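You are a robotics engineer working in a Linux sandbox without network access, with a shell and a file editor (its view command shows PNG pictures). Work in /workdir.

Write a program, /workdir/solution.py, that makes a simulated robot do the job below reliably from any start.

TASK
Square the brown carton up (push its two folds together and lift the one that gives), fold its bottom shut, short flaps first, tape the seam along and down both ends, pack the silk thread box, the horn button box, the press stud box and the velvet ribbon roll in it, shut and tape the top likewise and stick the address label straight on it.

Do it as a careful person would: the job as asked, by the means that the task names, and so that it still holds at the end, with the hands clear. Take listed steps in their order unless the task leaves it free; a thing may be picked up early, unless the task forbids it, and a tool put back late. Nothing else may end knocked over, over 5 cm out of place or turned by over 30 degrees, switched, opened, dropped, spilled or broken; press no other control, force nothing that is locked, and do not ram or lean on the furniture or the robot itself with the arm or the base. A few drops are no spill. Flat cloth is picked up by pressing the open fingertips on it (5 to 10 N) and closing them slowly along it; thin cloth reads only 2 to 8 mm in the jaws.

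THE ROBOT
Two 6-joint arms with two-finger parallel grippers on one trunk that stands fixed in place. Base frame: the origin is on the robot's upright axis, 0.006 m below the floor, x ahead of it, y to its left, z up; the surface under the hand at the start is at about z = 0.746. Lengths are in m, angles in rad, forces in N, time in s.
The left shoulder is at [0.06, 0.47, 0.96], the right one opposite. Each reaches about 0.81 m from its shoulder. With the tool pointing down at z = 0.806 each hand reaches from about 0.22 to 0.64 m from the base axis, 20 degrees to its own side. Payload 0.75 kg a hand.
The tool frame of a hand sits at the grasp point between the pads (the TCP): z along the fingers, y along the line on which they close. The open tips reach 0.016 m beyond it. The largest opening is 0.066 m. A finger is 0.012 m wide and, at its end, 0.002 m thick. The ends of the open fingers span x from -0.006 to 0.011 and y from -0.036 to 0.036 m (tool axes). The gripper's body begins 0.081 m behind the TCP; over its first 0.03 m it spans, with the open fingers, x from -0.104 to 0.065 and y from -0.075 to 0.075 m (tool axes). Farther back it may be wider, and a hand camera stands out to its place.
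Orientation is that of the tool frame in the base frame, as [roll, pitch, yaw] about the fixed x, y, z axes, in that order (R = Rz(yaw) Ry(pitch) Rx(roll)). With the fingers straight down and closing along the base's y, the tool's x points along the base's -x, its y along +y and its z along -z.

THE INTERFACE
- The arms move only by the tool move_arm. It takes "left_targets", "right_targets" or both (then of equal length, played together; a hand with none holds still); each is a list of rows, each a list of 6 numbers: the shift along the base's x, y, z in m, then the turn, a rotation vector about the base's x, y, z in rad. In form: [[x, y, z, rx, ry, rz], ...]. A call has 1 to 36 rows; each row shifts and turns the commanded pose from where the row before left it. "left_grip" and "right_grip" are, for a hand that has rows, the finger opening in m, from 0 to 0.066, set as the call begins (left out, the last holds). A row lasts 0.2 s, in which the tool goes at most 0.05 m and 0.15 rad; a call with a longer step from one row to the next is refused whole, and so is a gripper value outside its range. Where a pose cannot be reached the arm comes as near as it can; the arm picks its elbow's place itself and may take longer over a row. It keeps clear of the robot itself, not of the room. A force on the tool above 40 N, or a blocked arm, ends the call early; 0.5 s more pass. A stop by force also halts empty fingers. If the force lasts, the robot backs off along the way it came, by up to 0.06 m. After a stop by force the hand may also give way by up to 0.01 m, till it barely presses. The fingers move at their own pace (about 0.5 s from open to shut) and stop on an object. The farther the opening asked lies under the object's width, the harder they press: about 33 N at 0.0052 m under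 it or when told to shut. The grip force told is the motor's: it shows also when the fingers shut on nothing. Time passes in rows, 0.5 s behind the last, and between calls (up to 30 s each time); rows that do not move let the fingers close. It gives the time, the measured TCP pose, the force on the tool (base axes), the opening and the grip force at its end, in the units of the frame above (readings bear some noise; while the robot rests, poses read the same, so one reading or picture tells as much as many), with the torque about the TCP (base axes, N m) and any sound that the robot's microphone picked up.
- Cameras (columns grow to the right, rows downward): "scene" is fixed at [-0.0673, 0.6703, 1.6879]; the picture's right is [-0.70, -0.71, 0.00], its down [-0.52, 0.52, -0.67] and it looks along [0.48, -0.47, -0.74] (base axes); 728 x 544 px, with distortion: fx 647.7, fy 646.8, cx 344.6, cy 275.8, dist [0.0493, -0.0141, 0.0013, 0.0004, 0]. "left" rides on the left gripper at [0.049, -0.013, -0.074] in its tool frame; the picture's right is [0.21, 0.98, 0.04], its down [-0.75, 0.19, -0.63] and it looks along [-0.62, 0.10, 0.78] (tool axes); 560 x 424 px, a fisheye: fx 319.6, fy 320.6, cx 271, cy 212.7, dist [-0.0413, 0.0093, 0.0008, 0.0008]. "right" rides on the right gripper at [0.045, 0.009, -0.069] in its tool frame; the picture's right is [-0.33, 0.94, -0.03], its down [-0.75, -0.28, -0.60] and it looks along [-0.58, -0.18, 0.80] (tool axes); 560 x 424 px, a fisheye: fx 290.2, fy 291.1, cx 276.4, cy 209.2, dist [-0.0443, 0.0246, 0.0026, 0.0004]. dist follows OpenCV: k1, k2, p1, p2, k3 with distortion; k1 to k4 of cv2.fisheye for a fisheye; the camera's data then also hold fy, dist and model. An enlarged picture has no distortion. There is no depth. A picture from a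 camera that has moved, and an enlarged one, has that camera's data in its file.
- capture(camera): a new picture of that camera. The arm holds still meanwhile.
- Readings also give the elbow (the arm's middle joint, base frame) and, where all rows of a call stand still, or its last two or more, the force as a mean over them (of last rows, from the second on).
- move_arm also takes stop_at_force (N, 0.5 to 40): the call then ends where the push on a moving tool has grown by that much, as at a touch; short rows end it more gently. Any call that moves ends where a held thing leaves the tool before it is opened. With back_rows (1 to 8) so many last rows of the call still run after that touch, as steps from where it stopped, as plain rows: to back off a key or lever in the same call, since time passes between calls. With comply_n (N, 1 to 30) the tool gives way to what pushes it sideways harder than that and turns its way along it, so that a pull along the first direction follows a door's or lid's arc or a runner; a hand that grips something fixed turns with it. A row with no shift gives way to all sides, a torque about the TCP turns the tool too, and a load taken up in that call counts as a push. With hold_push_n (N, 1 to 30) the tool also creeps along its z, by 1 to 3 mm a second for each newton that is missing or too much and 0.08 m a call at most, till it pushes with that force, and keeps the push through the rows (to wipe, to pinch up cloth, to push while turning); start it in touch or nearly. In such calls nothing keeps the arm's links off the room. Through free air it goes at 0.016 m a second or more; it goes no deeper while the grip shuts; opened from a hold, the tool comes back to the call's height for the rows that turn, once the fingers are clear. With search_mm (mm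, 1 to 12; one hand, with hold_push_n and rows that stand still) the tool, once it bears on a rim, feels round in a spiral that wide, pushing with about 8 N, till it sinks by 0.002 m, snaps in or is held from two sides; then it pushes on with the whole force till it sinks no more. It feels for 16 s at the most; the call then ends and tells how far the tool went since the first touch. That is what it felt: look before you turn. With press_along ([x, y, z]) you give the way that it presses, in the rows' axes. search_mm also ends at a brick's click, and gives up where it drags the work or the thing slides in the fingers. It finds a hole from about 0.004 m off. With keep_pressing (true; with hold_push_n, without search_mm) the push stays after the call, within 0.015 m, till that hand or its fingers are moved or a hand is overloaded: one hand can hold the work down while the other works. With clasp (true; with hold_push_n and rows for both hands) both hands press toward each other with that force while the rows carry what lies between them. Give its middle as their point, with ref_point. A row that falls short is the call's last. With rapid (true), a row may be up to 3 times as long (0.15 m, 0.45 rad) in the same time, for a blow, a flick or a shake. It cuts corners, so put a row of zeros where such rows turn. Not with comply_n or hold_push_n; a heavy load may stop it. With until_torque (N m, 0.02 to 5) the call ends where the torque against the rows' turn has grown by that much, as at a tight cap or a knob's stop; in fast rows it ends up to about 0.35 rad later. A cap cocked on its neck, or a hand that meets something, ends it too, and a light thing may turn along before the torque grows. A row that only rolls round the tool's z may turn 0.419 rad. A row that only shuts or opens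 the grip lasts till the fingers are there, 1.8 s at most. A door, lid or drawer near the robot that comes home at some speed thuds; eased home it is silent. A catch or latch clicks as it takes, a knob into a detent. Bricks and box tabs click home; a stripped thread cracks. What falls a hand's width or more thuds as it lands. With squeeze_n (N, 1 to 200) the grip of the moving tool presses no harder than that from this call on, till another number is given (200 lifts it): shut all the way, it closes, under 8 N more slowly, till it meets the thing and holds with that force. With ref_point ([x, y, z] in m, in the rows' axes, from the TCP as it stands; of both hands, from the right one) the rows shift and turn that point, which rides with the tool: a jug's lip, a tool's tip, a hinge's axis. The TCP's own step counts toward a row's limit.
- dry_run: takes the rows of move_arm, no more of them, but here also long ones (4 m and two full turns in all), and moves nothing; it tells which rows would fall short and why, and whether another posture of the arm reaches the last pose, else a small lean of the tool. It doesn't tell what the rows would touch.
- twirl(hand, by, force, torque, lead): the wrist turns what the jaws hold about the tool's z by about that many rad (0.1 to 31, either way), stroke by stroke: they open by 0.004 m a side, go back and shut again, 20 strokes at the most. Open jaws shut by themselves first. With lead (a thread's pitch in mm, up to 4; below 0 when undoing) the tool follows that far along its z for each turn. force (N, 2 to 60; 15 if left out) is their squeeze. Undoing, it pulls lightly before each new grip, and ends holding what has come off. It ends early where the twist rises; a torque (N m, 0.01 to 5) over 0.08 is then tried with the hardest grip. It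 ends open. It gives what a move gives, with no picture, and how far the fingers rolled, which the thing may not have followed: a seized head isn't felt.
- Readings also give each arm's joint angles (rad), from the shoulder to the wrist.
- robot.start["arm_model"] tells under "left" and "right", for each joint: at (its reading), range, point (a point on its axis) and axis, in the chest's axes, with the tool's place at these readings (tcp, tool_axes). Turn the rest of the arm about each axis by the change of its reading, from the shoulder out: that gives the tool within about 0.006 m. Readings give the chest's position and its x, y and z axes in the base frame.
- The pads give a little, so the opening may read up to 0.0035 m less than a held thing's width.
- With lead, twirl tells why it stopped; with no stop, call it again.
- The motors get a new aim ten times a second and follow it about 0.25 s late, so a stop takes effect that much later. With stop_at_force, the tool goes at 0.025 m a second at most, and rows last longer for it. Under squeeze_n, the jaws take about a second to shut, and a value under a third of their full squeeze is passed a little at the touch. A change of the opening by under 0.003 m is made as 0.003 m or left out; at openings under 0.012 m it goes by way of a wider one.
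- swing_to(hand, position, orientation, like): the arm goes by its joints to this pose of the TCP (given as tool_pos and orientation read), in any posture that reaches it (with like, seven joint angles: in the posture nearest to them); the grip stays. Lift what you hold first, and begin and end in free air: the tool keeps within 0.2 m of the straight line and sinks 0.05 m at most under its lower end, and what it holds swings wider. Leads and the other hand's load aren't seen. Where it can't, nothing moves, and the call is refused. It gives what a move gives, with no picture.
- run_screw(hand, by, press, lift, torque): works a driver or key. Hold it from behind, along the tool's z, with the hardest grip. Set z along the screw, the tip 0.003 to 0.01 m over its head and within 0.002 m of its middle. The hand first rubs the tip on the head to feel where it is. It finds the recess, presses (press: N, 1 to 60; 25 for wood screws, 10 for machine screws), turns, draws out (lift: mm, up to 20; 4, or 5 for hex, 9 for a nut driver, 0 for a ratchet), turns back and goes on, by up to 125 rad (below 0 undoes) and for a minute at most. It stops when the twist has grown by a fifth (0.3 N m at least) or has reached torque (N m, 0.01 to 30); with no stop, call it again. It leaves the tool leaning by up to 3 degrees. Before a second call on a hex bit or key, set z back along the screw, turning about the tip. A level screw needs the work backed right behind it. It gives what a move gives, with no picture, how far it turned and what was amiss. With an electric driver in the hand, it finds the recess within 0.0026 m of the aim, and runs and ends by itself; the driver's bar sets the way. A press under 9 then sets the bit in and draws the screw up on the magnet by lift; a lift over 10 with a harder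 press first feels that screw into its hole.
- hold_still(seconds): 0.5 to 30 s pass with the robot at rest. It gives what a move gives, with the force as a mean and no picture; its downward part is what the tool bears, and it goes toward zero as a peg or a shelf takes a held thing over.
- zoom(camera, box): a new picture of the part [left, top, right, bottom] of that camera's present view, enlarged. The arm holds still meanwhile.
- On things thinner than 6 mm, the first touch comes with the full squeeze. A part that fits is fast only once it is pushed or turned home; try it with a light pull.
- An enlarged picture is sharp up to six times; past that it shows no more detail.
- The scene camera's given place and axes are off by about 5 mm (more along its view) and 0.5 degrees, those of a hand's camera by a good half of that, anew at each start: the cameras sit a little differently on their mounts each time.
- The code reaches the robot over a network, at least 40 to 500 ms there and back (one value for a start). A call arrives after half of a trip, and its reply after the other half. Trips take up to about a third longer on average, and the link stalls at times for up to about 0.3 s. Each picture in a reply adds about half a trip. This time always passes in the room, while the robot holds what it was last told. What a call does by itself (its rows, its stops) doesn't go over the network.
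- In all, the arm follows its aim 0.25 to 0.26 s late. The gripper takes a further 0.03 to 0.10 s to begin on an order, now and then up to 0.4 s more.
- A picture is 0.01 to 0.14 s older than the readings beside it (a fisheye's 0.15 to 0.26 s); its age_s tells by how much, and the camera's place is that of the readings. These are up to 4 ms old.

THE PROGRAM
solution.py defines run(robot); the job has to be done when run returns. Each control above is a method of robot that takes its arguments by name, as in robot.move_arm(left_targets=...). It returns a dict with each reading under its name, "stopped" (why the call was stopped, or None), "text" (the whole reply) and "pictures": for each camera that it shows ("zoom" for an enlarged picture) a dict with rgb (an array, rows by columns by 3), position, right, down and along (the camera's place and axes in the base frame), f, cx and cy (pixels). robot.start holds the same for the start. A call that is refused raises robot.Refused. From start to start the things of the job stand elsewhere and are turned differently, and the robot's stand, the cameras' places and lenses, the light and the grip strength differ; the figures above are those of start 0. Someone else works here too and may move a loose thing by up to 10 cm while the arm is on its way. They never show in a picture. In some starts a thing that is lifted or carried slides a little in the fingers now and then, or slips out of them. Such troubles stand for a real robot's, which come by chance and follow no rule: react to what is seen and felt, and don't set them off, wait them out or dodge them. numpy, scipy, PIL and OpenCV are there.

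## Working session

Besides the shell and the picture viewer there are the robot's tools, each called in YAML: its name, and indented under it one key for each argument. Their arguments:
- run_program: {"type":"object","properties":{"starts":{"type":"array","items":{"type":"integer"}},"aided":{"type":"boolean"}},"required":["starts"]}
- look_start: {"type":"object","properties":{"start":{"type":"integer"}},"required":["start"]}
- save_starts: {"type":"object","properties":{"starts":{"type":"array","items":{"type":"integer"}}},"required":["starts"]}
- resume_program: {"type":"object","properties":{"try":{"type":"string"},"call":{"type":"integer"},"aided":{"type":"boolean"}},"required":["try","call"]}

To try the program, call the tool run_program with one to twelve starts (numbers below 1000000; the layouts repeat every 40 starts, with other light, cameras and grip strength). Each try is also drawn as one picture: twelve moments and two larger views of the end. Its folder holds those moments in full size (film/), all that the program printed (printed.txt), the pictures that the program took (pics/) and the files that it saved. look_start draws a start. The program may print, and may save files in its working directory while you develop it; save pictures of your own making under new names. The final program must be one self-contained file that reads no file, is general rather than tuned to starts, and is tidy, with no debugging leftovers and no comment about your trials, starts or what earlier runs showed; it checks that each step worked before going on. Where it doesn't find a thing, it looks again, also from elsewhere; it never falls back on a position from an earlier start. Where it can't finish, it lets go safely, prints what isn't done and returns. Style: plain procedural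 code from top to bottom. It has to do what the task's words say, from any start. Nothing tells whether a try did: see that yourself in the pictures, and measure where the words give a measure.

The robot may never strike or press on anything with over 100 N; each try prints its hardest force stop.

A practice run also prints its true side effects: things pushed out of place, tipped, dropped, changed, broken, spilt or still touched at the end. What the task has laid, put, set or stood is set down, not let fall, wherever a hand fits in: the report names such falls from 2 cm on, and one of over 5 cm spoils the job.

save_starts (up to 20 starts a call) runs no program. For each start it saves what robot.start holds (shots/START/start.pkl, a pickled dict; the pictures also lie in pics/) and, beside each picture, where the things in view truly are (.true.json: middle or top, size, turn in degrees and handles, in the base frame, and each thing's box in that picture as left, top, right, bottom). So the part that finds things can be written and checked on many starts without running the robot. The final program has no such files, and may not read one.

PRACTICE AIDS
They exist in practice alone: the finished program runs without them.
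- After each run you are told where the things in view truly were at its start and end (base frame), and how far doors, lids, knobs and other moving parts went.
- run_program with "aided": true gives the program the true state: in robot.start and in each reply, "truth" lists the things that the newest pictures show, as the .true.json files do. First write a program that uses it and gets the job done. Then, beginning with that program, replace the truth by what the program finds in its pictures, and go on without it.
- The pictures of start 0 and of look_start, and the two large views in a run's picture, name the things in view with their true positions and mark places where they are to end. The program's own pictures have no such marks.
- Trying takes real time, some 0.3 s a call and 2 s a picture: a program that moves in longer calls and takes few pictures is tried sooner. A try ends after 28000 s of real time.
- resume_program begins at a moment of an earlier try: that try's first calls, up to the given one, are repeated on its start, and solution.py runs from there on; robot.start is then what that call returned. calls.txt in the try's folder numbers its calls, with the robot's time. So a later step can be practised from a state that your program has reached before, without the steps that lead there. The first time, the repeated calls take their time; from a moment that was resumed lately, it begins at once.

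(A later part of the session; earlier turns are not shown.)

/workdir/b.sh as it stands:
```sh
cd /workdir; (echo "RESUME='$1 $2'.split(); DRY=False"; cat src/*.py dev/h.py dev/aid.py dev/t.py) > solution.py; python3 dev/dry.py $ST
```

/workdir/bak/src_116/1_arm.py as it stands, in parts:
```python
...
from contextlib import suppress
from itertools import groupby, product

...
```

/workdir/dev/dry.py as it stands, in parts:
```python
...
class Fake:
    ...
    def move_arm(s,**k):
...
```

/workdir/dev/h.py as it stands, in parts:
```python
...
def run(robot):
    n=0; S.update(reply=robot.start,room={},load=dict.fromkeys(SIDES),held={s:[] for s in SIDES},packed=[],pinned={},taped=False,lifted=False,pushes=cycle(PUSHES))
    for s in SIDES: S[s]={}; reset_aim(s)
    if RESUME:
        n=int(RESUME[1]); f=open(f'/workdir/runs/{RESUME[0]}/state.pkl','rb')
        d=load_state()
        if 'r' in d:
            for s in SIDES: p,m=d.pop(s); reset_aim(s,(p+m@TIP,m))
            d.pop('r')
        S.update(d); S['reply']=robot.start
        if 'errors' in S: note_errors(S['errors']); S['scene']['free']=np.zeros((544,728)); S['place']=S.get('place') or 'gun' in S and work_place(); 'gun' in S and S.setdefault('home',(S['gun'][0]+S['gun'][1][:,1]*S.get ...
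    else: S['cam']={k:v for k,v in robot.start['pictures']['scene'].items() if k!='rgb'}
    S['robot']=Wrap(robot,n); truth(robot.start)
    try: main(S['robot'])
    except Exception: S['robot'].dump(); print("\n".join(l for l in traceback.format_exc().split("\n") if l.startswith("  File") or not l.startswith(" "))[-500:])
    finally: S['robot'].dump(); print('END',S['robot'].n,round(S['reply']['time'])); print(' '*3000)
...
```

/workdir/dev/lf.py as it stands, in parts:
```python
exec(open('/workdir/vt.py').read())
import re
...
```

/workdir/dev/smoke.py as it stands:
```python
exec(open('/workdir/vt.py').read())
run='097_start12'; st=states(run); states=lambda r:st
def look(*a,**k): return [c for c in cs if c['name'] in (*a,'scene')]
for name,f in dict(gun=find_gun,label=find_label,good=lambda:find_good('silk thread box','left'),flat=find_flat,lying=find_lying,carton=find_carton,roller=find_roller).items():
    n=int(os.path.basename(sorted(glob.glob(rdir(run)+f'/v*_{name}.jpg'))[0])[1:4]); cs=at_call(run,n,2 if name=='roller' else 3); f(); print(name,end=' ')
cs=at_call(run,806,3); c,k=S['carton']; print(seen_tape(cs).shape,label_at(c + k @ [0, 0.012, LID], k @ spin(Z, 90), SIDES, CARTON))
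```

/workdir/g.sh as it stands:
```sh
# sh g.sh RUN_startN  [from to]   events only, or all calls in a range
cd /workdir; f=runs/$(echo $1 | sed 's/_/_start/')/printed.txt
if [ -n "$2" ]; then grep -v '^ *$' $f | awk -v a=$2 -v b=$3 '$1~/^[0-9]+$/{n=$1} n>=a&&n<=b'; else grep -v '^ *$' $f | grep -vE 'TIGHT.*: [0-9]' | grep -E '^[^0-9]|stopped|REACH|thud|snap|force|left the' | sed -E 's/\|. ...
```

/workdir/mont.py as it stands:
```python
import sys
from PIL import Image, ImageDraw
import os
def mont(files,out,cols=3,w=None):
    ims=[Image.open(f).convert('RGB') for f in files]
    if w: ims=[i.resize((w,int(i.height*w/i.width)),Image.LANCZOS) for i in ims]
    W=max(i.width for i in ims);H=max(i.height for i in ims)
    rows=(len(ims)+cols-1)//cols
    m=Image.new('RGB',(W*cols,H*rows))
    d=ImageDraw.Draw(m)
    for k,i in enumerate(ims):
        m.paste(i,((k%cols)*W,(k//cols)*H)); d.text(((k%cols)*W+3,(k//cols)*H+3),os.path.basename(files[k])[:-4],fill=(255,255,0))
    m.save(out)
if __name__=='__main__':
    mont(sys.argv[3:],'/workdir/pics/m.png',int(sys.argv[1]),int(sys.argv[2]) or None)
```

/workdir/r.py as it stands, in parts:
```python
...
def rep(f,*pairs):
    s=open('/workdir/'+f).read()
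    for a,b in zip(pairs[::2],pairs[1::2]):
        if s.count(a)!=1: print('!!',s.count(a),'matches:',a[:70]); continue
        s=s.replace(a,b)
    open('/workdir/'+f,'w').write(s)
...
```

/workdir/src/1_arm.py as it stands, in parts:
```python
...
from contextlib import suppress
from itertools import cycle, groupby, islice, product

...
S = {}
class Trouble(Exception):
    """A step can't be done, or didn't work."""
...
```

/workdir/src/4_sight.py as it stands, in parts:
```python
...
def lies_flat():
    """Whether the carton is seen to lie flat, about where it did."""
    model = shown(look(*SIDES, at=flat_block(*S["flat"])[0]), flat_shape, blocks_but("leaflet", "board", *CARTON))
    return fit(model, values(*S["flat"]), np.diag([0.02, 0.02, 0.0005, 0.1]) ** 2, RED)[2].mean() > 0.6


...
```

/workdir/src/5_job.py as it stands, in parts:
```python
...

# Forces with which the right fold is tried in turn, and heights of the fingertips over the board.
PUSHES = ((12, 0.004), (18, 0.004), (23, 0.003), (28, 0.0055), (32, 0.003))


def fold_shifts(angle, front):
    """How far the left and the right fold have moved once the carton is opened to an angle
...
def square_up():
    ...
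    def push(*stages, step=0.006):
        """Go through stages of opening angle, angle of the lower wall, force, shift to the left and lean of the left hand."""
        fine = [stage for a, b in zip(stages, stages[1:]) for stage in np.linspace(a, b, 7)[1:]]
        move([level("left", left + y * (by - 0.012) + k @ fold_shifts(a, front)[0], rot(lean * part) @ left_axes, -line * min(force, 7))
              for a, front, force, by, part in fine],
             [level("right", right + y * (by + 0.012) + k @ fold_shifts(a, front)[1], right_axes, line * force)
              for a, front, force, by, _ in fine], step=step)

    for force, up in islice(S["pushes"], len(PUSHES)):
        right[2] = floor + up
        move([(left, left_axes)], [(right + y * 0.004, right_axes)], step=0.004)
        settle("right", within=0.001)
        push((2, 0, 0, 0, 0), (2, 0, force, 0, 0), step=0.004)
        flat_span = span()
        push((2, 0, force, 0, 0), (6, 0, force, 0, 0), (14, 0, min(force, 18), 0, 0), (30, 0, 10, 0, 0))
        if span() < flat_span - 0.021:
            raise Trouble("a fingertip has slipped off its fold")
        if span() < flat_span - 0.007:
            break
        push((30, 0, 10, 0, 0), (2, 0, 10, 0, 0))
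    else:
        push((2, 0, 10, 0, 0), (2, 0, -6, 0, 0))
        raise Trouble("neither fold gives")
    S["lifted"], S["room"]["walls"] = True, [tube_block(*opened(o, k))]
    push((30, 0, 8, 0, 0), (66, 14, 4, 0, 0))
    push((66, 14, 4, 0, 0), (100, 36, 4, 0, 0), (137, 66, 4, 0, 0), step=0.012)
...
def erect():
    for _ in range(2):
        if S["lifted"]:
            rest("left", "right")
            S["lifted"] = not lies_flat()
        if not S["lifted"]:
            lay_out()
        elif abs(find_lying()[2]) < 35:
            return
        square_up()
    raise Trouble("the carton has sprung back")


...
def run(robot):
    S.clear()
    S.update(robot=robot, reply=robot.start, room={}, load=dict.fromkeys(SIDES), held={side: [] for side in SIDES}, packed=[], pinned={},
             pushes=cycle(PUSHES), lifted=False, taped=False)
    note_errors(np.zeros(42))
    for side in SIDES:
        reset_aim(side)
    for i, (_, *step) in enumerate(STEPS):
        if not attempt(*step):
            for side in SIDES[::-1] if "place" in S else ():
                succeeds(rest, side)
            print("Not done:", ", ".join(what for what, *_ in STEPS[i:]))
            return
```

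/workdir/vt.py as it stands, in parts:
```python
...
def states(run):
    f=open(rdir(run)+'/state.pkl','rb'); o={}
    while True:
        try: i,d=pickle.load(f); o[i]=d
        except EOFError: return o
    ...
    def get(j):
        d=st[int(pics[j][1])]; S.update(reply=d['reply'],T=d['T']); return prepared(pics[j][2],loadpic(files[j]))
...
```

```bash
cd /workdir && cat > /tmp/a.py <<'EOF'
exec(open('/workdir/vt.py').read())
for r in ('119_start56','102_start16'):
    st=states(r)
    print(r,[(i,round(d['reply']['time']),d['reply'].get('heard')) for i,d in st.items() if d['reply'].get('heard') and 'rip' not in str(d['reply'].get('heard'))], max(st), st[max(st)]['reply']['time'])
st=states('119_start50')
for i in (441,442,443):
    r=st[i]['reply']; print(i,r['time'],np.round(r['left_tool_pos'],3),np.round(r['left_joint angles'],2),np.round(st[i]['left']['q'],2),r['text'][:300].replace('\n',' | '))
EOF
python3 /tmp/a.py; ls runs/104_start16/pics | grep png | tr '\n' ' '; sed -n 150,260p src/1_arm.py
```

```text
119_start56 [(310, 704, 'snap'), (679, 1527, 'snap')] 754 1676.5
102_start16 [(45, 115, 'thud'), (308, 680, 'snap'), (691, 1556, 'snap')] 768 1699.0
441 1084.4 [0.32 0.05 0.85] [ 1.02  0.51  0.    1.59 -0.    0.88  1.6 ] [-1.02  0.5   1.58  0.    0.88 -1.54] time: 1084.4 | left_tool_pos: [0.3193, 0.0532, 0.8465] | left_orientation: [-2.974, 0.0, -2.562] | left_contact_force: [-0.9, -0.3, -4.3] | left_wrist_torque: [-0.2, -0.08, 0.01] | left_grip_width: 0.0614 | left_grasp_force: 0.1 | left_joint angles: [1.016, 0.506, 0.0, 1.587, -0.003, 0.881, 1.597] | left_elbow: [0.
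442 1091.2 [0.15 0.31 1.39] [ 0.88 -0.64  0.    1.13  0.16  1.65  0.13] [-0.89 -0.64  1.13 -0.17  1.65 -0.07] time: 1091.2 | left_tool_pos: [0.1483, 0.313, 1.3933] | left_orientation: [-2.817, 0.969, 2.459] | left_contact_force: [-0.5, -1.6, -6.0] | left_wrist_torque: [-0.16, -0.09, 0.08] | left_grip_width: 0.0659 | left_grasp_force: 0.0 | left_joint angles: [0.881, -0.637, 0.0, 1.133, 0.159, 1.651, 0.126] | left_elbow: [-
443 1093.1 [0.15 0.31 1.39] [ 0.87 -0.64  0.    1.13  0.17  1.65  0.12] [-0.89 -0.64  1.13 -0.17  1.65 -0.07] time: 1093.1 | left_tool_pos: [0.1481, 0.3133, 1.3935] | left_orientation: [-2.815, 0.969, 2.461] | left_contact_force: [1.3, -2.1, -7.3] | left_mean force: [0.21, -1.46, -6.66] | left_wrist_torque: [-0.12, -0.09, 0.07] | left_grip_width: 0.0659 | left_grasp_force: 0.2 | left_joint angles: [0.874, -0.637, 0.0, 1.13
000_left.png 000_right.png 000_scene.png 006_right.png 010_right.png 014_left.png 018_left.png 074_right.png 077_right.png 081_left.png 084_left.png def aim(side):
    """Where the hand was last sent."""
    return S[side]["aim"]


def width(side):
    return S["reply"][side + "_grip_width"]


def reset_aim(side):
    """Take up the arm from where it stopped."""
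    q, drag = joints(side), np.zeros(6)
    S[side] = dict(sent=as_read(side, q + lead(side, q, drag)), aim=pose(side), q=q, drag=drag, trim=np.zeros(6), known=False)


def lead(side, q, drag):
    """By how much the joints must be led to make up for their sag and friction."""
    r = np.linalg.norm((forward(side, q)[1] - SHOULDER[side])[:2]) - 0.45
    sag = np.array([0, 24 + 62 * r, 6.3, 0, 0, 0])
    friction = np.array([3.4, 20 + 35 * r, 9 + 10 * r, 4, 5, 4])
    return (friction * drag - sag) / 1000


def pushing(side, p, m, force):
    """The pose to aim at so that the fingertips, held up at p, push with a force."""
    q = posture(side, p, m)
    if q is None:
        return p, m
    torque = np.array([(forward(side, q + d)[2] - p) @ force for d in np.eye(6) * 1e-5]) / 1e-5
    return forward(side, np.clip(q + torque / STIFFNESS, LOW + ZERO[side] + 0.001, HIGH + ZERO[side] - 0.001))[2:]


def step_between(a, b):
    return np.r_[(b[0] - b[1] @ TIP) - (a[0] - a[1] @ TIP), rotvec(b[1] @ a[1].T)]


def advance(side, arm, q):
    """Move an arm's aim on to these joint angles, and give the row that leads there."""
    drag = np.clip(arm["drag"] + (q - arm["q"]) / 0.002, -1, 1)
    trim = arm["trim"] * np.exp(-np.abs(q - arm["q"]).max() / 0.5)
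    sent = as_read(side, np.clip(q + lead(side, q, drag) + trim, LOW - 0.04 + ZERO[side], HIGH + 0.005 + ZERO[side]))
    row = step_between(arm["sent"], sent)
    arm.update(sent=sent, aim=forward(side, q)[2:], q=q, drag=drag, trim=trim)
    return row


def drive(routes, **options):
    """Take arms through lists of joint angles."""
    arms = {s: dict(S[s]) for s in routes}
    rows = {s: [] for s in routes}
    for qs in zip(*routes.values()):
        steps = {s: advance(s, arms[s], q) for s, q in zip(routes, qs)}
        parts = 1 + int(max(max(np.linalg.norm(v[:3]) / 0.049, np.linalg.norm(v[3:]) / 0.149) for v in steps.values()))
        for s in routes:
            rows[s] += [(steps[s] / parts).tolist()] * parts
    for i in range(0, max(map(len, rows.values())), 36):
        S["reply"] = S["robot"].move_arm(**{s + "_targets": rows[s][i:i + 36] for s in routes}, **options)
        if S["reply"]["stopped"] or "out of reach" in S["reply"]["text"]:
            for s in SIDES if S["reply"]["stopped"] else routes:
                if s in routes or s not in S["pinned"] or S["reply"][s + "_contact_force"][2] < 15:
                    reset_aim(s)
            raise Trouble(S["reply"]["stopped"] or "a hand fell short")
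    for s, arm in arms.items():
        if arm["q"][4] * joints(s)[4] < -0.01:
            arm["q"] = joints(s)
    S.update(arms)


def move(left=None, right=None, step=0.025, turn=0.12, **options):
    """Take one hand or both straight through lists of poses."""
    ways = {s: [aim(s), *way] for s, way in zip(SIDES, (left, right)) if way is not None}
    routes = {s: [S[s]["q"]] for s in ways}
    for legs in zip(*(zip(way, way[1:]) for way in ways.values())):
        legs = [(p0, m0, p - p0, rotvec(m @ m0.T)) for (p0, m0), (p, m) in legs]
        n = 1 + int(max(max(np.linalg.norm(dp) / step, np.linalg.norm(dm) / turn) for _, _, dp, dm in legs))
        for (s, (p, m, dp, dm)), k in product(zip(ways, legs), np.arange(1, n + 1) / n):
            q = next_posture(s, p + k * dp, rot(k * dm) @ m, routes[s][-1])
            if q is None:
                raise Trouble(f"the {s} hand can't reach {np.round(p + k * dp, 3)}")
            routes[s].append(q)
    drive({s: route[1:] for s, route in routes.items()}, **options)


def go(side, p, m=None, **options):
    move(**{side: [(p, aim(side)[1] if m is None else m)]}, **options)


def shift(side, by, **options):
    go(side, aim(side)[0] + by, **options)


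def grip(side, opening, **options):
    move(**{side: [aim(side)] * 3, side + "_grip": opening}, **options)
    return width(side)


def settle(*sides, within=0.0025):
    """In free air, take out what is left between the aim and the reading."""
    for _ in range(2):
        off = [s for s in sides if np.linalg.norm(aim(s)[0] - pose(s)[0]) > within]
        if not off:
            return
        for s in off:
            arm = S[s]
            arm["trim"] = np.clip(arm["trim"] + arm["q"] - joints(s), -0.08, 0.08)
            arm["q"] = joints(s)
        move(**{s: [aim(s)] for s in off})


def take_up(side, q=None):
    """Swing a free hand to joint angles, or to where it is; after that its commanded pose is known."""
```

```bash
cd /workdir && python3 mont.py 4 440 $(ls runs/104_start16/pics/0{06,10,14,18,74,77,81,84}_*.png); sed -n 1,60p runs/102_start16/calls.txt | tr '\n' ';' | cut -c1-1500; echo; sh g.sh 102_16 36 50
```

```text
1 0.8 s swing_to;2 1.7 s swing_to;3 4.7 s move_arm;4 6.1 s move_arm;5 7.2 s hold_still;6 7.3 s capture;7 7.5 s capture;8 7.6 s zoom;9 33.9 s move_arm;10 41.9 s move_arm;11 43.1 s move_arm;12 44.2 s hold_still;13 44.3 s capture;14 44.7 s zoom;15 48.9 s move_arm;16 50.0 s hold_still;17 50.2 s capture;18 54.2 s move_arm;19 55.3 s hold_still;20 55.4 s capture;21 58.3 s move_arm;22 59.5 s hold_still;23 59.5 s capture;24 59.7 s zoom;25 64.7 s move_arm;26 66.0 s swing_to;27 70.8 s move_arm;28 72.0 s hold_still;29 72.1 s capture;30 80.2 s move_arm;31 86.2 s move_arm;32 87.3 s hold_still;33 87.4 s capture;34 91.6 s move_arm;35 92.8 s swing_to;36 99.7 s move_arm;37 100.8 s hold_still;38 100.9 s capture;39 101.0 s zoom;40 105.8 s move_arm;41 106.9 s hold_still;42 107.0 s capture;43 111.8 s move_arm;44 113.1 s swing_to;45 115.3 s move_arm;46 116.4 s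 hold_still;47 116.5 s capture;48 119.3 s move_arm;49 120.6 s swing_to;50 126.6 s move_arm;51 132.7 s move_arm;52 133.9 s swing_to;53 137.4 s move_arm;54 138.5 s hold_still;55 138.7 s capture;56 138.8 s zoom;57 141.2 s move_arm;58 142.5 s swing_to;59 146.3 s move_arm;60 147.4 s hold_still;

36 R[469 -396 930] e[0 -2 -1] F[1 0 2] g66.0 
40 R[446 -116 927] e[-1 -1 1] F[-10 -11 -2] g66.0 
43 R[334 -156 882] e[-2 1 -2] F[5 5 -3] g66.0 
44 R[388 -132 941] e[-3 -1 -4] F[-1 -1 2] g66.0 
45 R[322 -243 921] e[-2 1 -2] F[4 4 -3] g66.0 heard: thud 
48 R[406 -285 955] e[-1 0 -3] F[1 2 -7] g66.0 
49 R[349 -291 897] e[1 0 0] F[1 0 2] g66.0 
50 R[300 -564 1057] e[0 0 1] F[1 0 -4] g66.0 
```

View /workdir/pics/m.png

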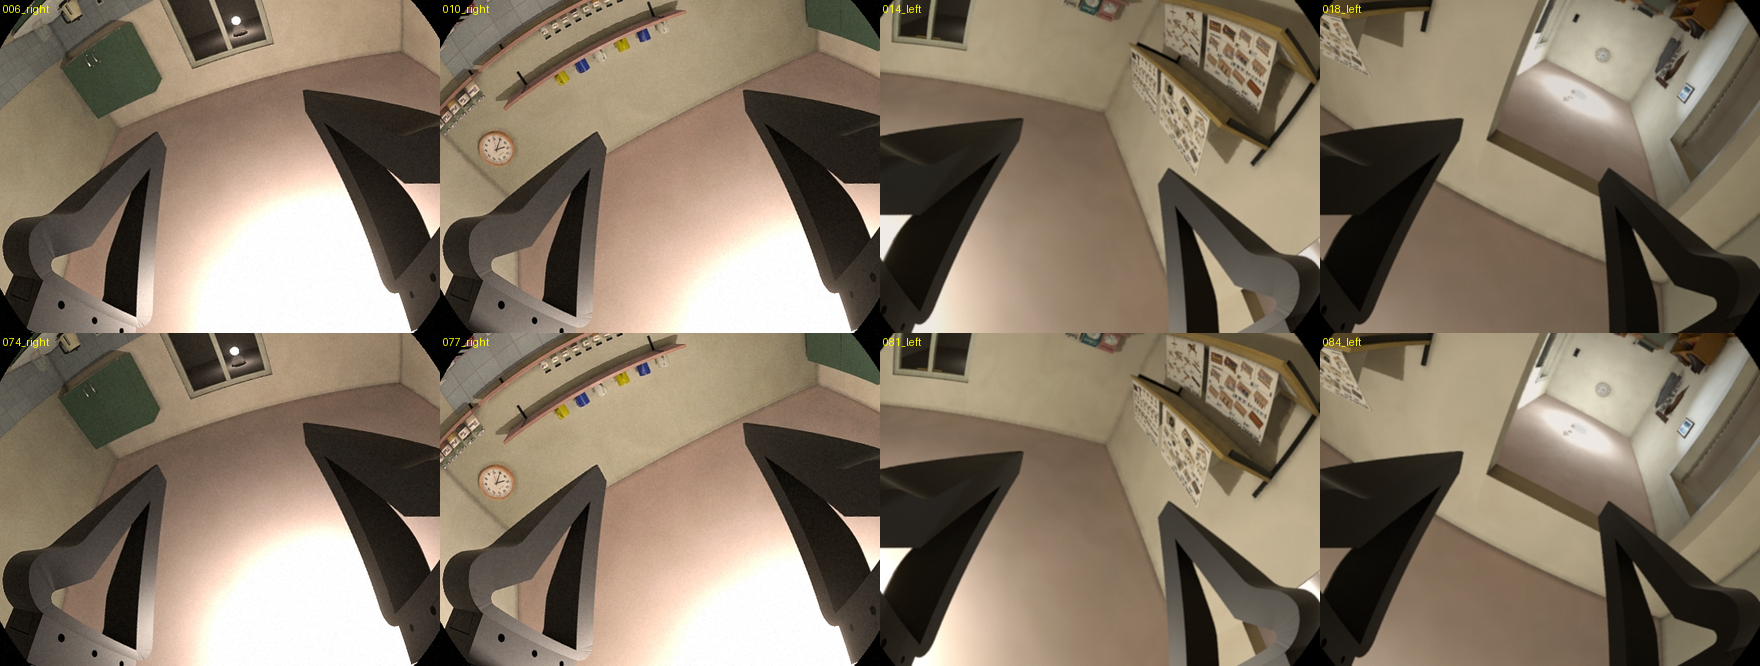

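```bash
cd /workdir && cat > solution.py <<'EOF'
def run(robot):
    r = robot.start
    while r["time"] < 1700:
        r = robot.move_arm(right_targets=[[0, 0, 0.001, 0, 0, 0]] * 18 + [[0, 0, -0.001, 0, 0, 0]] * 18)
        if r.get("heard"):
            print(r["time"], r["heard"])
    raise RuntimeError("practice test only")
EOF
```

```text
(no output)
```

run_program:
  starts: [56,16]
  aided: true

```text
start 56: the program crashed; ended at 1704 s after 217 calls; force stops 0; side effects: swift arm a on the floor; swift arm b on the floor; swift arm a was pushed out of place; swift arm b was pushed out of place; picture: runs/120_start56/film.png
truly, at the start (base frame, m): silk thread box middle [0.341, 0.125, 0.759], turned 92.0 degrees; brown carton inside top [0.438, -0.063, 0.82], turned -88.0 degrees; horn button box middle [0.408, 0.234, 0.758], turned -67.0 degrees; press stud box middle [0.323, 0.015, 0.756], turned 76.0 degrees; velvet ribbon roll middle [0.433, 0.089, 0.756], turned -91.0 degrees; address label middle [0.55, 0.166, 0.817], turned -88.0 degrees; brown carton back bottom flap middle [0.398, -0.214, 0.753], turned to 0.0 degrees (shut 90.0, open 0.0); brown carton front bottom flap middle [0.393, -0.064, 0.744], turned to 0.0 degrees (shut 90.0, open 0.0); brown carton left bottom flap middle [0.396, -0.034, 0.75], turned to 0.0 degrees (shut 90.0, open 0.0); brown carton right bottom flap middle [0.403, -0.244, 0.746], turned to -0.0 degrees (shut 90.0, open 0.0); brown carton back wall middle [0.487, -0.211, 0.753], turned to 178.0 degrees (shut 90.0, open 0.0); black project board middle [0.479, -0.136, 0.736], turned -88.0 degrees; brown carton left wall middle [0.481, -0.031, 0.75], turned to 2.0 degrees (shut 90.0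, open 0.0); brown carton right wall middle [0.488, -0.241, 0.746], turned to 2.0 degrees (shut 90.0, open 0.0); label feeder middle [0.576, 0.167, 0.779], turned -88.0 degrees; brown carton back top flap middle [0.576, -0.208, 0.753], turned to 0.0 degrees (shut 90.0, open 0.0)
truly, at the end (base frame, m): silk thread box middle [0.341, 0.125, 0.759], turned 92.0 degrees; brown carton inside top [0.438, -0.063, 0.82], turned -88.0 degrees; horn button box middle [0.408, 0.234, 0.758], turned -67.0 degrees; press stud box middle [0.323, 0.015, 0.756], turned 76.0 degrees; velvet ribbon roll middle [0.433, 0.089, 0.756], turned -91.0 degrees; address label middle [0.55, 0.166, 0.817], turned -88.0 degrees; brown carton back bottom flap middle [0.398, -0.214, 0.753], turned to 0.0 degrees (shut 90.0, open 0.0); brown carton front bottom flap middle [0.393, -0.064, 0.744], turned to 0.0 degrees (shut 90.0, open 0.0); brown carton left bottom flap middle [0.396, -0.034, 0.75], turned to 0.0 degrees (shut 90.0, open 0.0); brown carton right bottom flap middle [0.403, -0.244, 0.746], turned to -0.0 degrees (shut 90.0, open 0.0); brown carton back wall middle [0.487, -0.211, 0.753], turned to 178.0 degrees (shut 90.0, open 0.0); black project board middle [0.479, -0.136, 0.736], turned -88.0 degrees; brown carton left wall middle [0.481, -0.031, 0.75], turned to 2.0 degrees (shut 90.0, open 0.0); brown carton right wall middle [0.488, -0.241, 0.746], turned to 2.0 degrees (shut 90.0, open 0.0); label feeder middle [0.576, 0.167, 0.779], turned -88.0 degrees; brown carton back top flap middle [0.576, -0.208, 0.753], turned to 0.0 degrees (shut 90.0, open 0.0)
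truly, parts that move: brown carton back bottom flap turns from 90 (shut) to 0 (open) degrees: 0 at the start, 0 to 0 on the way, 0 at the end; brown carton front bottom flap turns from 90 (shut) to 0 (open) degrees: 0 at the start, 0 to 0 on the way, 0 at the end; brown carton left bottom flap turns from 90 (shut) to 0 (open) degrees: 0 at the start, 0 to 0 on the way, 0 at the end; brown carton right bottom flap turns from 90 (shut) to 0 (open) degrees: -0 at the start, -0 to -0 on the way, -0 at the end; brown carton back wall turns from 90 (shut) to 0 (open) degrees: 178 at the start, 178 to 178 on the way, 178 at the end; brown carton left wall turns from 90 (shut) to 0 (open) degrees: 2 at the start, 2 to 2 on the way, 2 at the end; brown carton right wall turns from 90 (shut) to 0 (open) degrees: 2 at the start, 2 to 2 on the way, 2 at the end; brown carton back top flap turns from 90 (shut) to 0 (open) degrees: 0 at the start, 0 to 0 on the way, 0 at the end
15.7 thud
Traceback (most recent call last):
  File "solution.py", line 7, in run
    raise RuntimeError("practice test only")
RuntimeError: practice test only

start 16: the program crashed; ended at 1703 s after 218 calls; force stops 0; side effects: swift cross tipped; swift arm a tipped; swift arm b tipped; swift cross on the floor; swift arm a on the floor; swift arm b on the floor; picture: runs/120_start16/film.png
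truly, at the start (base frame, m): brown carton middle [0.482, -0.061, 0.744], turned -88.0 degrees; silk thread box middle [0.341, 0.125, 0.759], turned 92.0 degrees; brown carton inside top [0.438, -0.063, 0.82], turned -88.0 degrees; horn button box middle [0.408, 0.234, 0.758], turned -67.0 degrees; press stud box middle [0.323, 0.015, 0.756], turned 76.0 degrees; velvet ribbon roll middle [0.433, 0.089, 0.756], turned -91.0 degrees; address label middle [0.55, 0.166, 0.817], turned -88.0 degrees; brown carton left bottom flap middle [0.396, -0.034, 0.75], turned to 0.0 degrees (shut 90.0, open 0.0); brown carton front bottom flap middle [0.393, -0.064, 0.744], turned to 0.0 degrees (shut 90.0, open 0.0); label feeder middle [0.576, 0.167, 0.779], turned -88.0 degrees; brown carton back bottom flap middle [0.398, -0.214, 0.753], turned to 0.0 degrees (shut 90.0, open 0.0); brown carton left wall middle [0.481, -0.031, 0.75], turned to 2.0 degrees (shut 90.0, open 0.0); brown carton back wall middle [0.487, -0.211, 0.753], turned to 178.0 degrees (shut 90.0, open 0.0); black project board middle [0.479, -0.136, 0.736], turned -88.0 degrees; brown carton left top flap middle [0.566, -0.028, 0.75], turned to 0.0 degrees (shut 90.0, open 0.0); brown carton front top flap middle [0.571, -0.058, 0.744], turned to 0.0 degrees (shut 90.0, open 0.0)
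truly, at the end (base frame, m): brown carton middle [0.482, -0.061, 0.744], turned -88.0 degrees; silk thread box middle [0.341, 0.125, 0.759], turned 92.0 degrees; brown carton inside top [0.438, -0.063, 0.82], turned -88.0 degrees; horn button box middle [0.408, 0.234, 0.758], turned -67.0 degrees; press stud box middle [0.323, 0.015, 0.756], turned 76.0 degrees; velvet ribbon roll middle [0.433, 0.089, 0.756], turned -91.0 degrees; address label middle [0.55, 0.166, 0.817], turned -88.0 degrees; brown carton left bottom flap middle [0.396, -0.034, 0.75], turned to 0.0 degrees (shut 90.0, open 0.0); brown carton front bottom flap middle [0.393, -0.064, 0.744], turned to 0.0 degrees (shut 90.0, open 0.0); label feeder middle [0.576, 0.167, 0.779], turned -88.0 degrees; brown carton back bottom flap middle [0.398, -0.214, 0.753], turned to 0.0 degrees (shut 90.0, open 0.0); brown carton left wall middle [0.481, -0.031, 0.75], turned to 2.0 degrees (shut 90.0, open 0.0); brown carton back wall middle [0.487, -0.211, 0.753], turned to 178.0 degrees (shut 90.0, open 0.0); black project board middle [0.479, -0.136, 0.736], turned -88.0 degrees; brown carton left top flap middle [0.566, -0.028, 0.75], turned to 0.0 degrees (shut 90.0, open 0.0); brown carton front top flap middle [0.571, -0.058, 0.744], turned to 0.0 degrees (shut 90.0, open 0.0)
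truly, parts that move: brown carton left bottom flap turns from 90 (shut) to 0 (open) degrees: 0 at the start, 0 to 0 on the way, 0 at the end; brown carton front bottom flap turns from 90 (shut) to 0 (open) degrees: 0 at the start, 0 to 0 on the way, 0 at the end; brown carton back bottom flap turns from 90 (shut) to 0 (open) degrees: 0 at the start, 0 to 0 on the way, 0 at the end; brown carton left wall turns from 90 (shut) to 0 (open) degrees: 2 at the start, 2 to 2 on the way, 2 at the end; brown carton back wall turns from 90 (shut) to 0 (open) degrees: 178 at the start, 178 to 178 on the way, 178 at the end; brown carton left top flap turns from 90 (shut) to 0 (open) degrees: 0 at the start, 0 to 0 on the way, 0 at the end; brown carton front top flap turns from 90 (shut) to 0 (open) degrees: 0 at the start, 0 to 0 on the way, 0 at the end
46.8 thud
78.0 thud
164.0 thud, thud
Traceback (most recent call last):
  File "solution.py", line 7, in run
    raise RuntimeError("practice test only")
RuntimeError: practice test only
```

```bash
cd /workdir && sh e.sh <<'EOF'
rep(A,"from itertools import cycle, groupby, islice, product","from itertools import groupby, product")
rep(J,"""    for force, up in islice(S["pushes"], len(PUSHES)):
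        right[2] = floor + up
""","""    for force, up in ((12, 0.0036), (18, 0.004), (23, 0.004), (28, 0.0055), (32, 0.003)):
        right[2] = floor + up - 0.0012 * min(S["slips"], 3)
""","""            raise Trouble("a fingertip has slipped off its fold")
""","""            S["slips"] += 1
            raise Trouble("a fingertip has slipped off its fold")
""","""# Forces with which the right fold is tried in turn, and heights of the fingertips over the board.
PUSHES = ((12, 0.004), (18, 0.004), (23, 0.003), (28, 0.0055), (32, 0.003))


""","",
"""            S["lifted"] = not lies_flat()
""","""            if lies_flat():
                S["lifted"], S["slips"] = False, S["slips"] + 1
""",
"pushes=cycle(PUSHES), lifted","slips=0, lifted",
"""the right ones from just above it.\"\"\"""","""the right ones from just above it,
    and lower each time that they have slipped over the top.\"\"\"""")
rep('dev/h.py',"pushes=cycle(PUSHES)","slips=0")
EOF
grep -n "slips" src/5_job.py; python3 dev/smoke.py 2>&1 | tail -1; ST=12 sh s.sh - survey end | tail -1; cat > /tmp/a.py <<'EOF'
exec(open('/workdir/vt.py').read())
st=states('119_start50')
t=st[442]['reply']['text']; print([l for l in t.split('\n') if 'reach' in l])
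EOF
python3 /tmp/a.py; sed -n 120,227p src/2_room.py; sed -n 260,287p src/1_arm.py; ls runs/119_start53 | grep -E "v3[6-9]|v4[0-4]" | tr '\n' ' '
```

```text
351:        right[2] = floor + up - 0.0012 * min(S["slips"], 3)
358:            S["slips"] += 1
1057:                S["lifted"], S["slips"] = False, S["slips"] + 1
1210:             slips=0, lifted=False, taped=False)
gun label good flat lying carton roller (15,) 0.01581221324861088
END 417 1132
["left hand out of reach, approached as far as the arm can: row 27 (row 27: the arm can't take that pose from this posture; short by 0.004 m and 0.017 rad)"]
    return least


def resting(side):
    """The blocks of an arm where it is."""
    return arm_blocks(side, joints(side), width(side))


def choose(what, options, score, enough=0.015, least=0.002):
    """The first option that leaves enough room, or else the one that leaves most."""
    best, most = None, least
    for option in options:
        room = score(option)
        if room > most:
            best, most = option, room
        if room >= enough:
            break
    if best is None:
        raise Cramped(f"there is no room to {what}")
    return best


def choose_pair(what, options, way, score, opening=0.0, enough=0.015):
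    """An option for each hand, such that both have room and their ways keep apart."""
    good = {}
    for side in SIDES:
        good[side] = []
        for option in options[side]:
            room = min(score(side, option), enough)
            if room > 0:
                good[side].append((room, option, postures(side, way(side, option))[1]))
            if sum(found[0] >= enough for found in good[side]) >= 25:
                break

    def together(pair):
        left, right = pair
        apart = min(clearance("left", a, 0.0, skip=S["room"], beside=arm_blocks("right", b, opening))
                    for a, b in zip(left[2], right[2]))
        return min(left[0], right[0], apart)

    ranked = [list(enumerate(sorted(good[side], key=lambda found: -found[0])[:25])) for side in SIDES]
    pairs = sorted(product(*ranked), key=lambda pair: pair[0][0] + pair[1][0])
    left, right = choose(what, ((a[1], b[1]) for a, b in pairs), together, enough)
    return {"left": left[1], "right": right[1]}


def hold(side, name=None, blocks=(), at=None):
    """Note what a hand carries, from its blocks in the room while the hand is at a pose."""
    p, m = at or pose(side)
    S["load"][side], S["held"][side] = name, moved(blocks, -m.T @ p, m.T)


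def travel(side, way, opening=None):
    """Go through free air to the first of some poses, by a detour if the direct line is too tight."""
    if not S[side]["known"]:
        with suppress(S["robot"].Refused):
            take_up(side)
    ahead = postures(side, way)[1] or postures(side, way[:1])[1]
    if not ahead:
        raise Trouble(f"the {side} hand can't reach {np.round(way[0][0], 3)}")
    start, end = S[side]["q"], ahead[0]
    beside = resting(other(side))
    wide = max(width(side), opening or 0)
    ends = [(q, clearance(side, q, wide, beside=beside) - 0.004) for q in (start, end)]

    def route(vias):
        stops = [start]
        for q in (*vias, end):
            if q[4] * stops[-1][4] < 0:
                straight = q + (stops[-1] - q) * q[4] / (q[4] - stops[-1][4])
                stops += [straight + np.eye(6)[4] * math.copysign(0.2, bend) for bend in (-q[4], q[4])]
            stops.append(q)
        return [q for a, b in zip(stops, stops[1:]) for q in np.linspace(a, b, int(np.abs(b - a).max() / 0.08) + 2)[1:]]

    def spare(qs):
        least = 1.0
        for q in qs[::3] + qs[1::3] + qs[2::3]:
            wanted = min(0.035, *(room + 0.04 * np.abs(q - e).max() for e, room in ends))
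            least = min(least, clearance(side, q, wide, beside=beside) - wanted)
            if least < -0.015:
                break
        return least

    def raised(q, by):
        wrist = forward(side, q)[1] - SHOULDER[side] + Z * by
        return np.r_[arm_angles(wrist * min(1, 0.56 / np.linalg.norm(wrist))), q[3:]]

    def detours():
        yield []
        for by in (0.05, 0.1, 0.17, 0.25, 0.35):
            yield [raised((start + end) / 2, by)]
            yield [raised(start, by), raised(end, by)]
            yield [q - np.eye(6)[1] * 2 * by for q in (start, end)]
        random = np.random.default_rng(0)
        for spread in np.linspace(0.2, 0.9, 200):
            vias = [np.clip(raised(q, 0.12) + random.normal(0, spread, 6) * [0.5, 0.5, 0.5, 1, 0.6, 1], LOW + 0.15, HIGH - 0.15)
                    for q in (start, end)]
            if all(abs(q[4]) > 0.2 for q in vias):
                yield vias

    qs = choose(f"move the {side} hand", map(route, detours()), spare, enough=0, least=-0.015)
    # The wrist passes through straight by its bend alone; a swing does that more surely than rows.
    for _, part in groupby([q for q in qs[:-1] if abs(q[4]) > 0.15] + qs[-1:], lambda q: q[4] > 0):
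        part = list(part)
        if part[0][4] * S[side]["q"][4] < 0:
            with suppress(S["robot"].Refused):
                take_up(side, part[0])
        drive({side: part}, **({} if opening is None else {side + "_grip": opening}))
    """Swing a free hand to joint angles, or to where it is; after that its commanded pose is known."""
    q = joints(side) if q is None else q
    p, m = as_read(side, q)
    S["reply"] = S["robot"].swing_to(hand=side, position=(p - m @ TIP).tolist(),
                                     orientation=Rotation.from_matrix(m).as_euler("xyz").tolist(),
                                     like=np.insert((q - ZERO[side]) * MIRROR[side], 2, 0).tolist())
    reset_aim(side)
    if S["reply"]["stopped"]:
        raise Trouble(S["reply"]["stopped"])
    S[side].update(sent=(p, m), aim=forward(side, q)[2:], drag=np.array([0, 1, 0.6, 0, 0, 0]), known=True)


def pin(side, p, m, force):
    """Press down on a spot, and keep pressing."""
    way = [] if side in S["pinned"] else [(p, m)]
    S["pinned"][side] = p, m
    move(**{side: way + [pushing(side, p, m, -Z * force)]}, step=0.008)


def unpin(side):
    p, m = S["pinned"].pop(side)
    move(**{side: [(p, m), (p + Z * 0.018, m), (p + Z * 0.025 - m[:, 2] * 0.03, m)]}, step=0.008)


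def wait(seconds):
    while seconds > 0:
        S["reply"] = S["robot"].hold_still(seconds=float(np.clip(seconds, 0.5, 30)))
        seconds -= 30
v386_roller.jpg v398_carton.jpg v423_carton.jpg v432_carton.jpg v438_gun.jpg v448_roller.jpg 
```

```bash
cd /workdir && sh f.sh && cp -r src bak/src_121 && python3 -c "
import runpy; d=runpy.run_path('solution.py'); print('run' in d)" && md5sum solution.py && grep -n "print(" solution.py
```

```text
unused ['run']
undefined set()
2416 lines, longest 153 []
True
f933092bf114117b3325908c615be41b  solution.py
2385:        print("Trouble:", trouble if isinstance(trouble, Trouble) else repr(trouble))
2414:            print("Not done:", ", ".join(what for what, *_ in STEPS[i:]))
```

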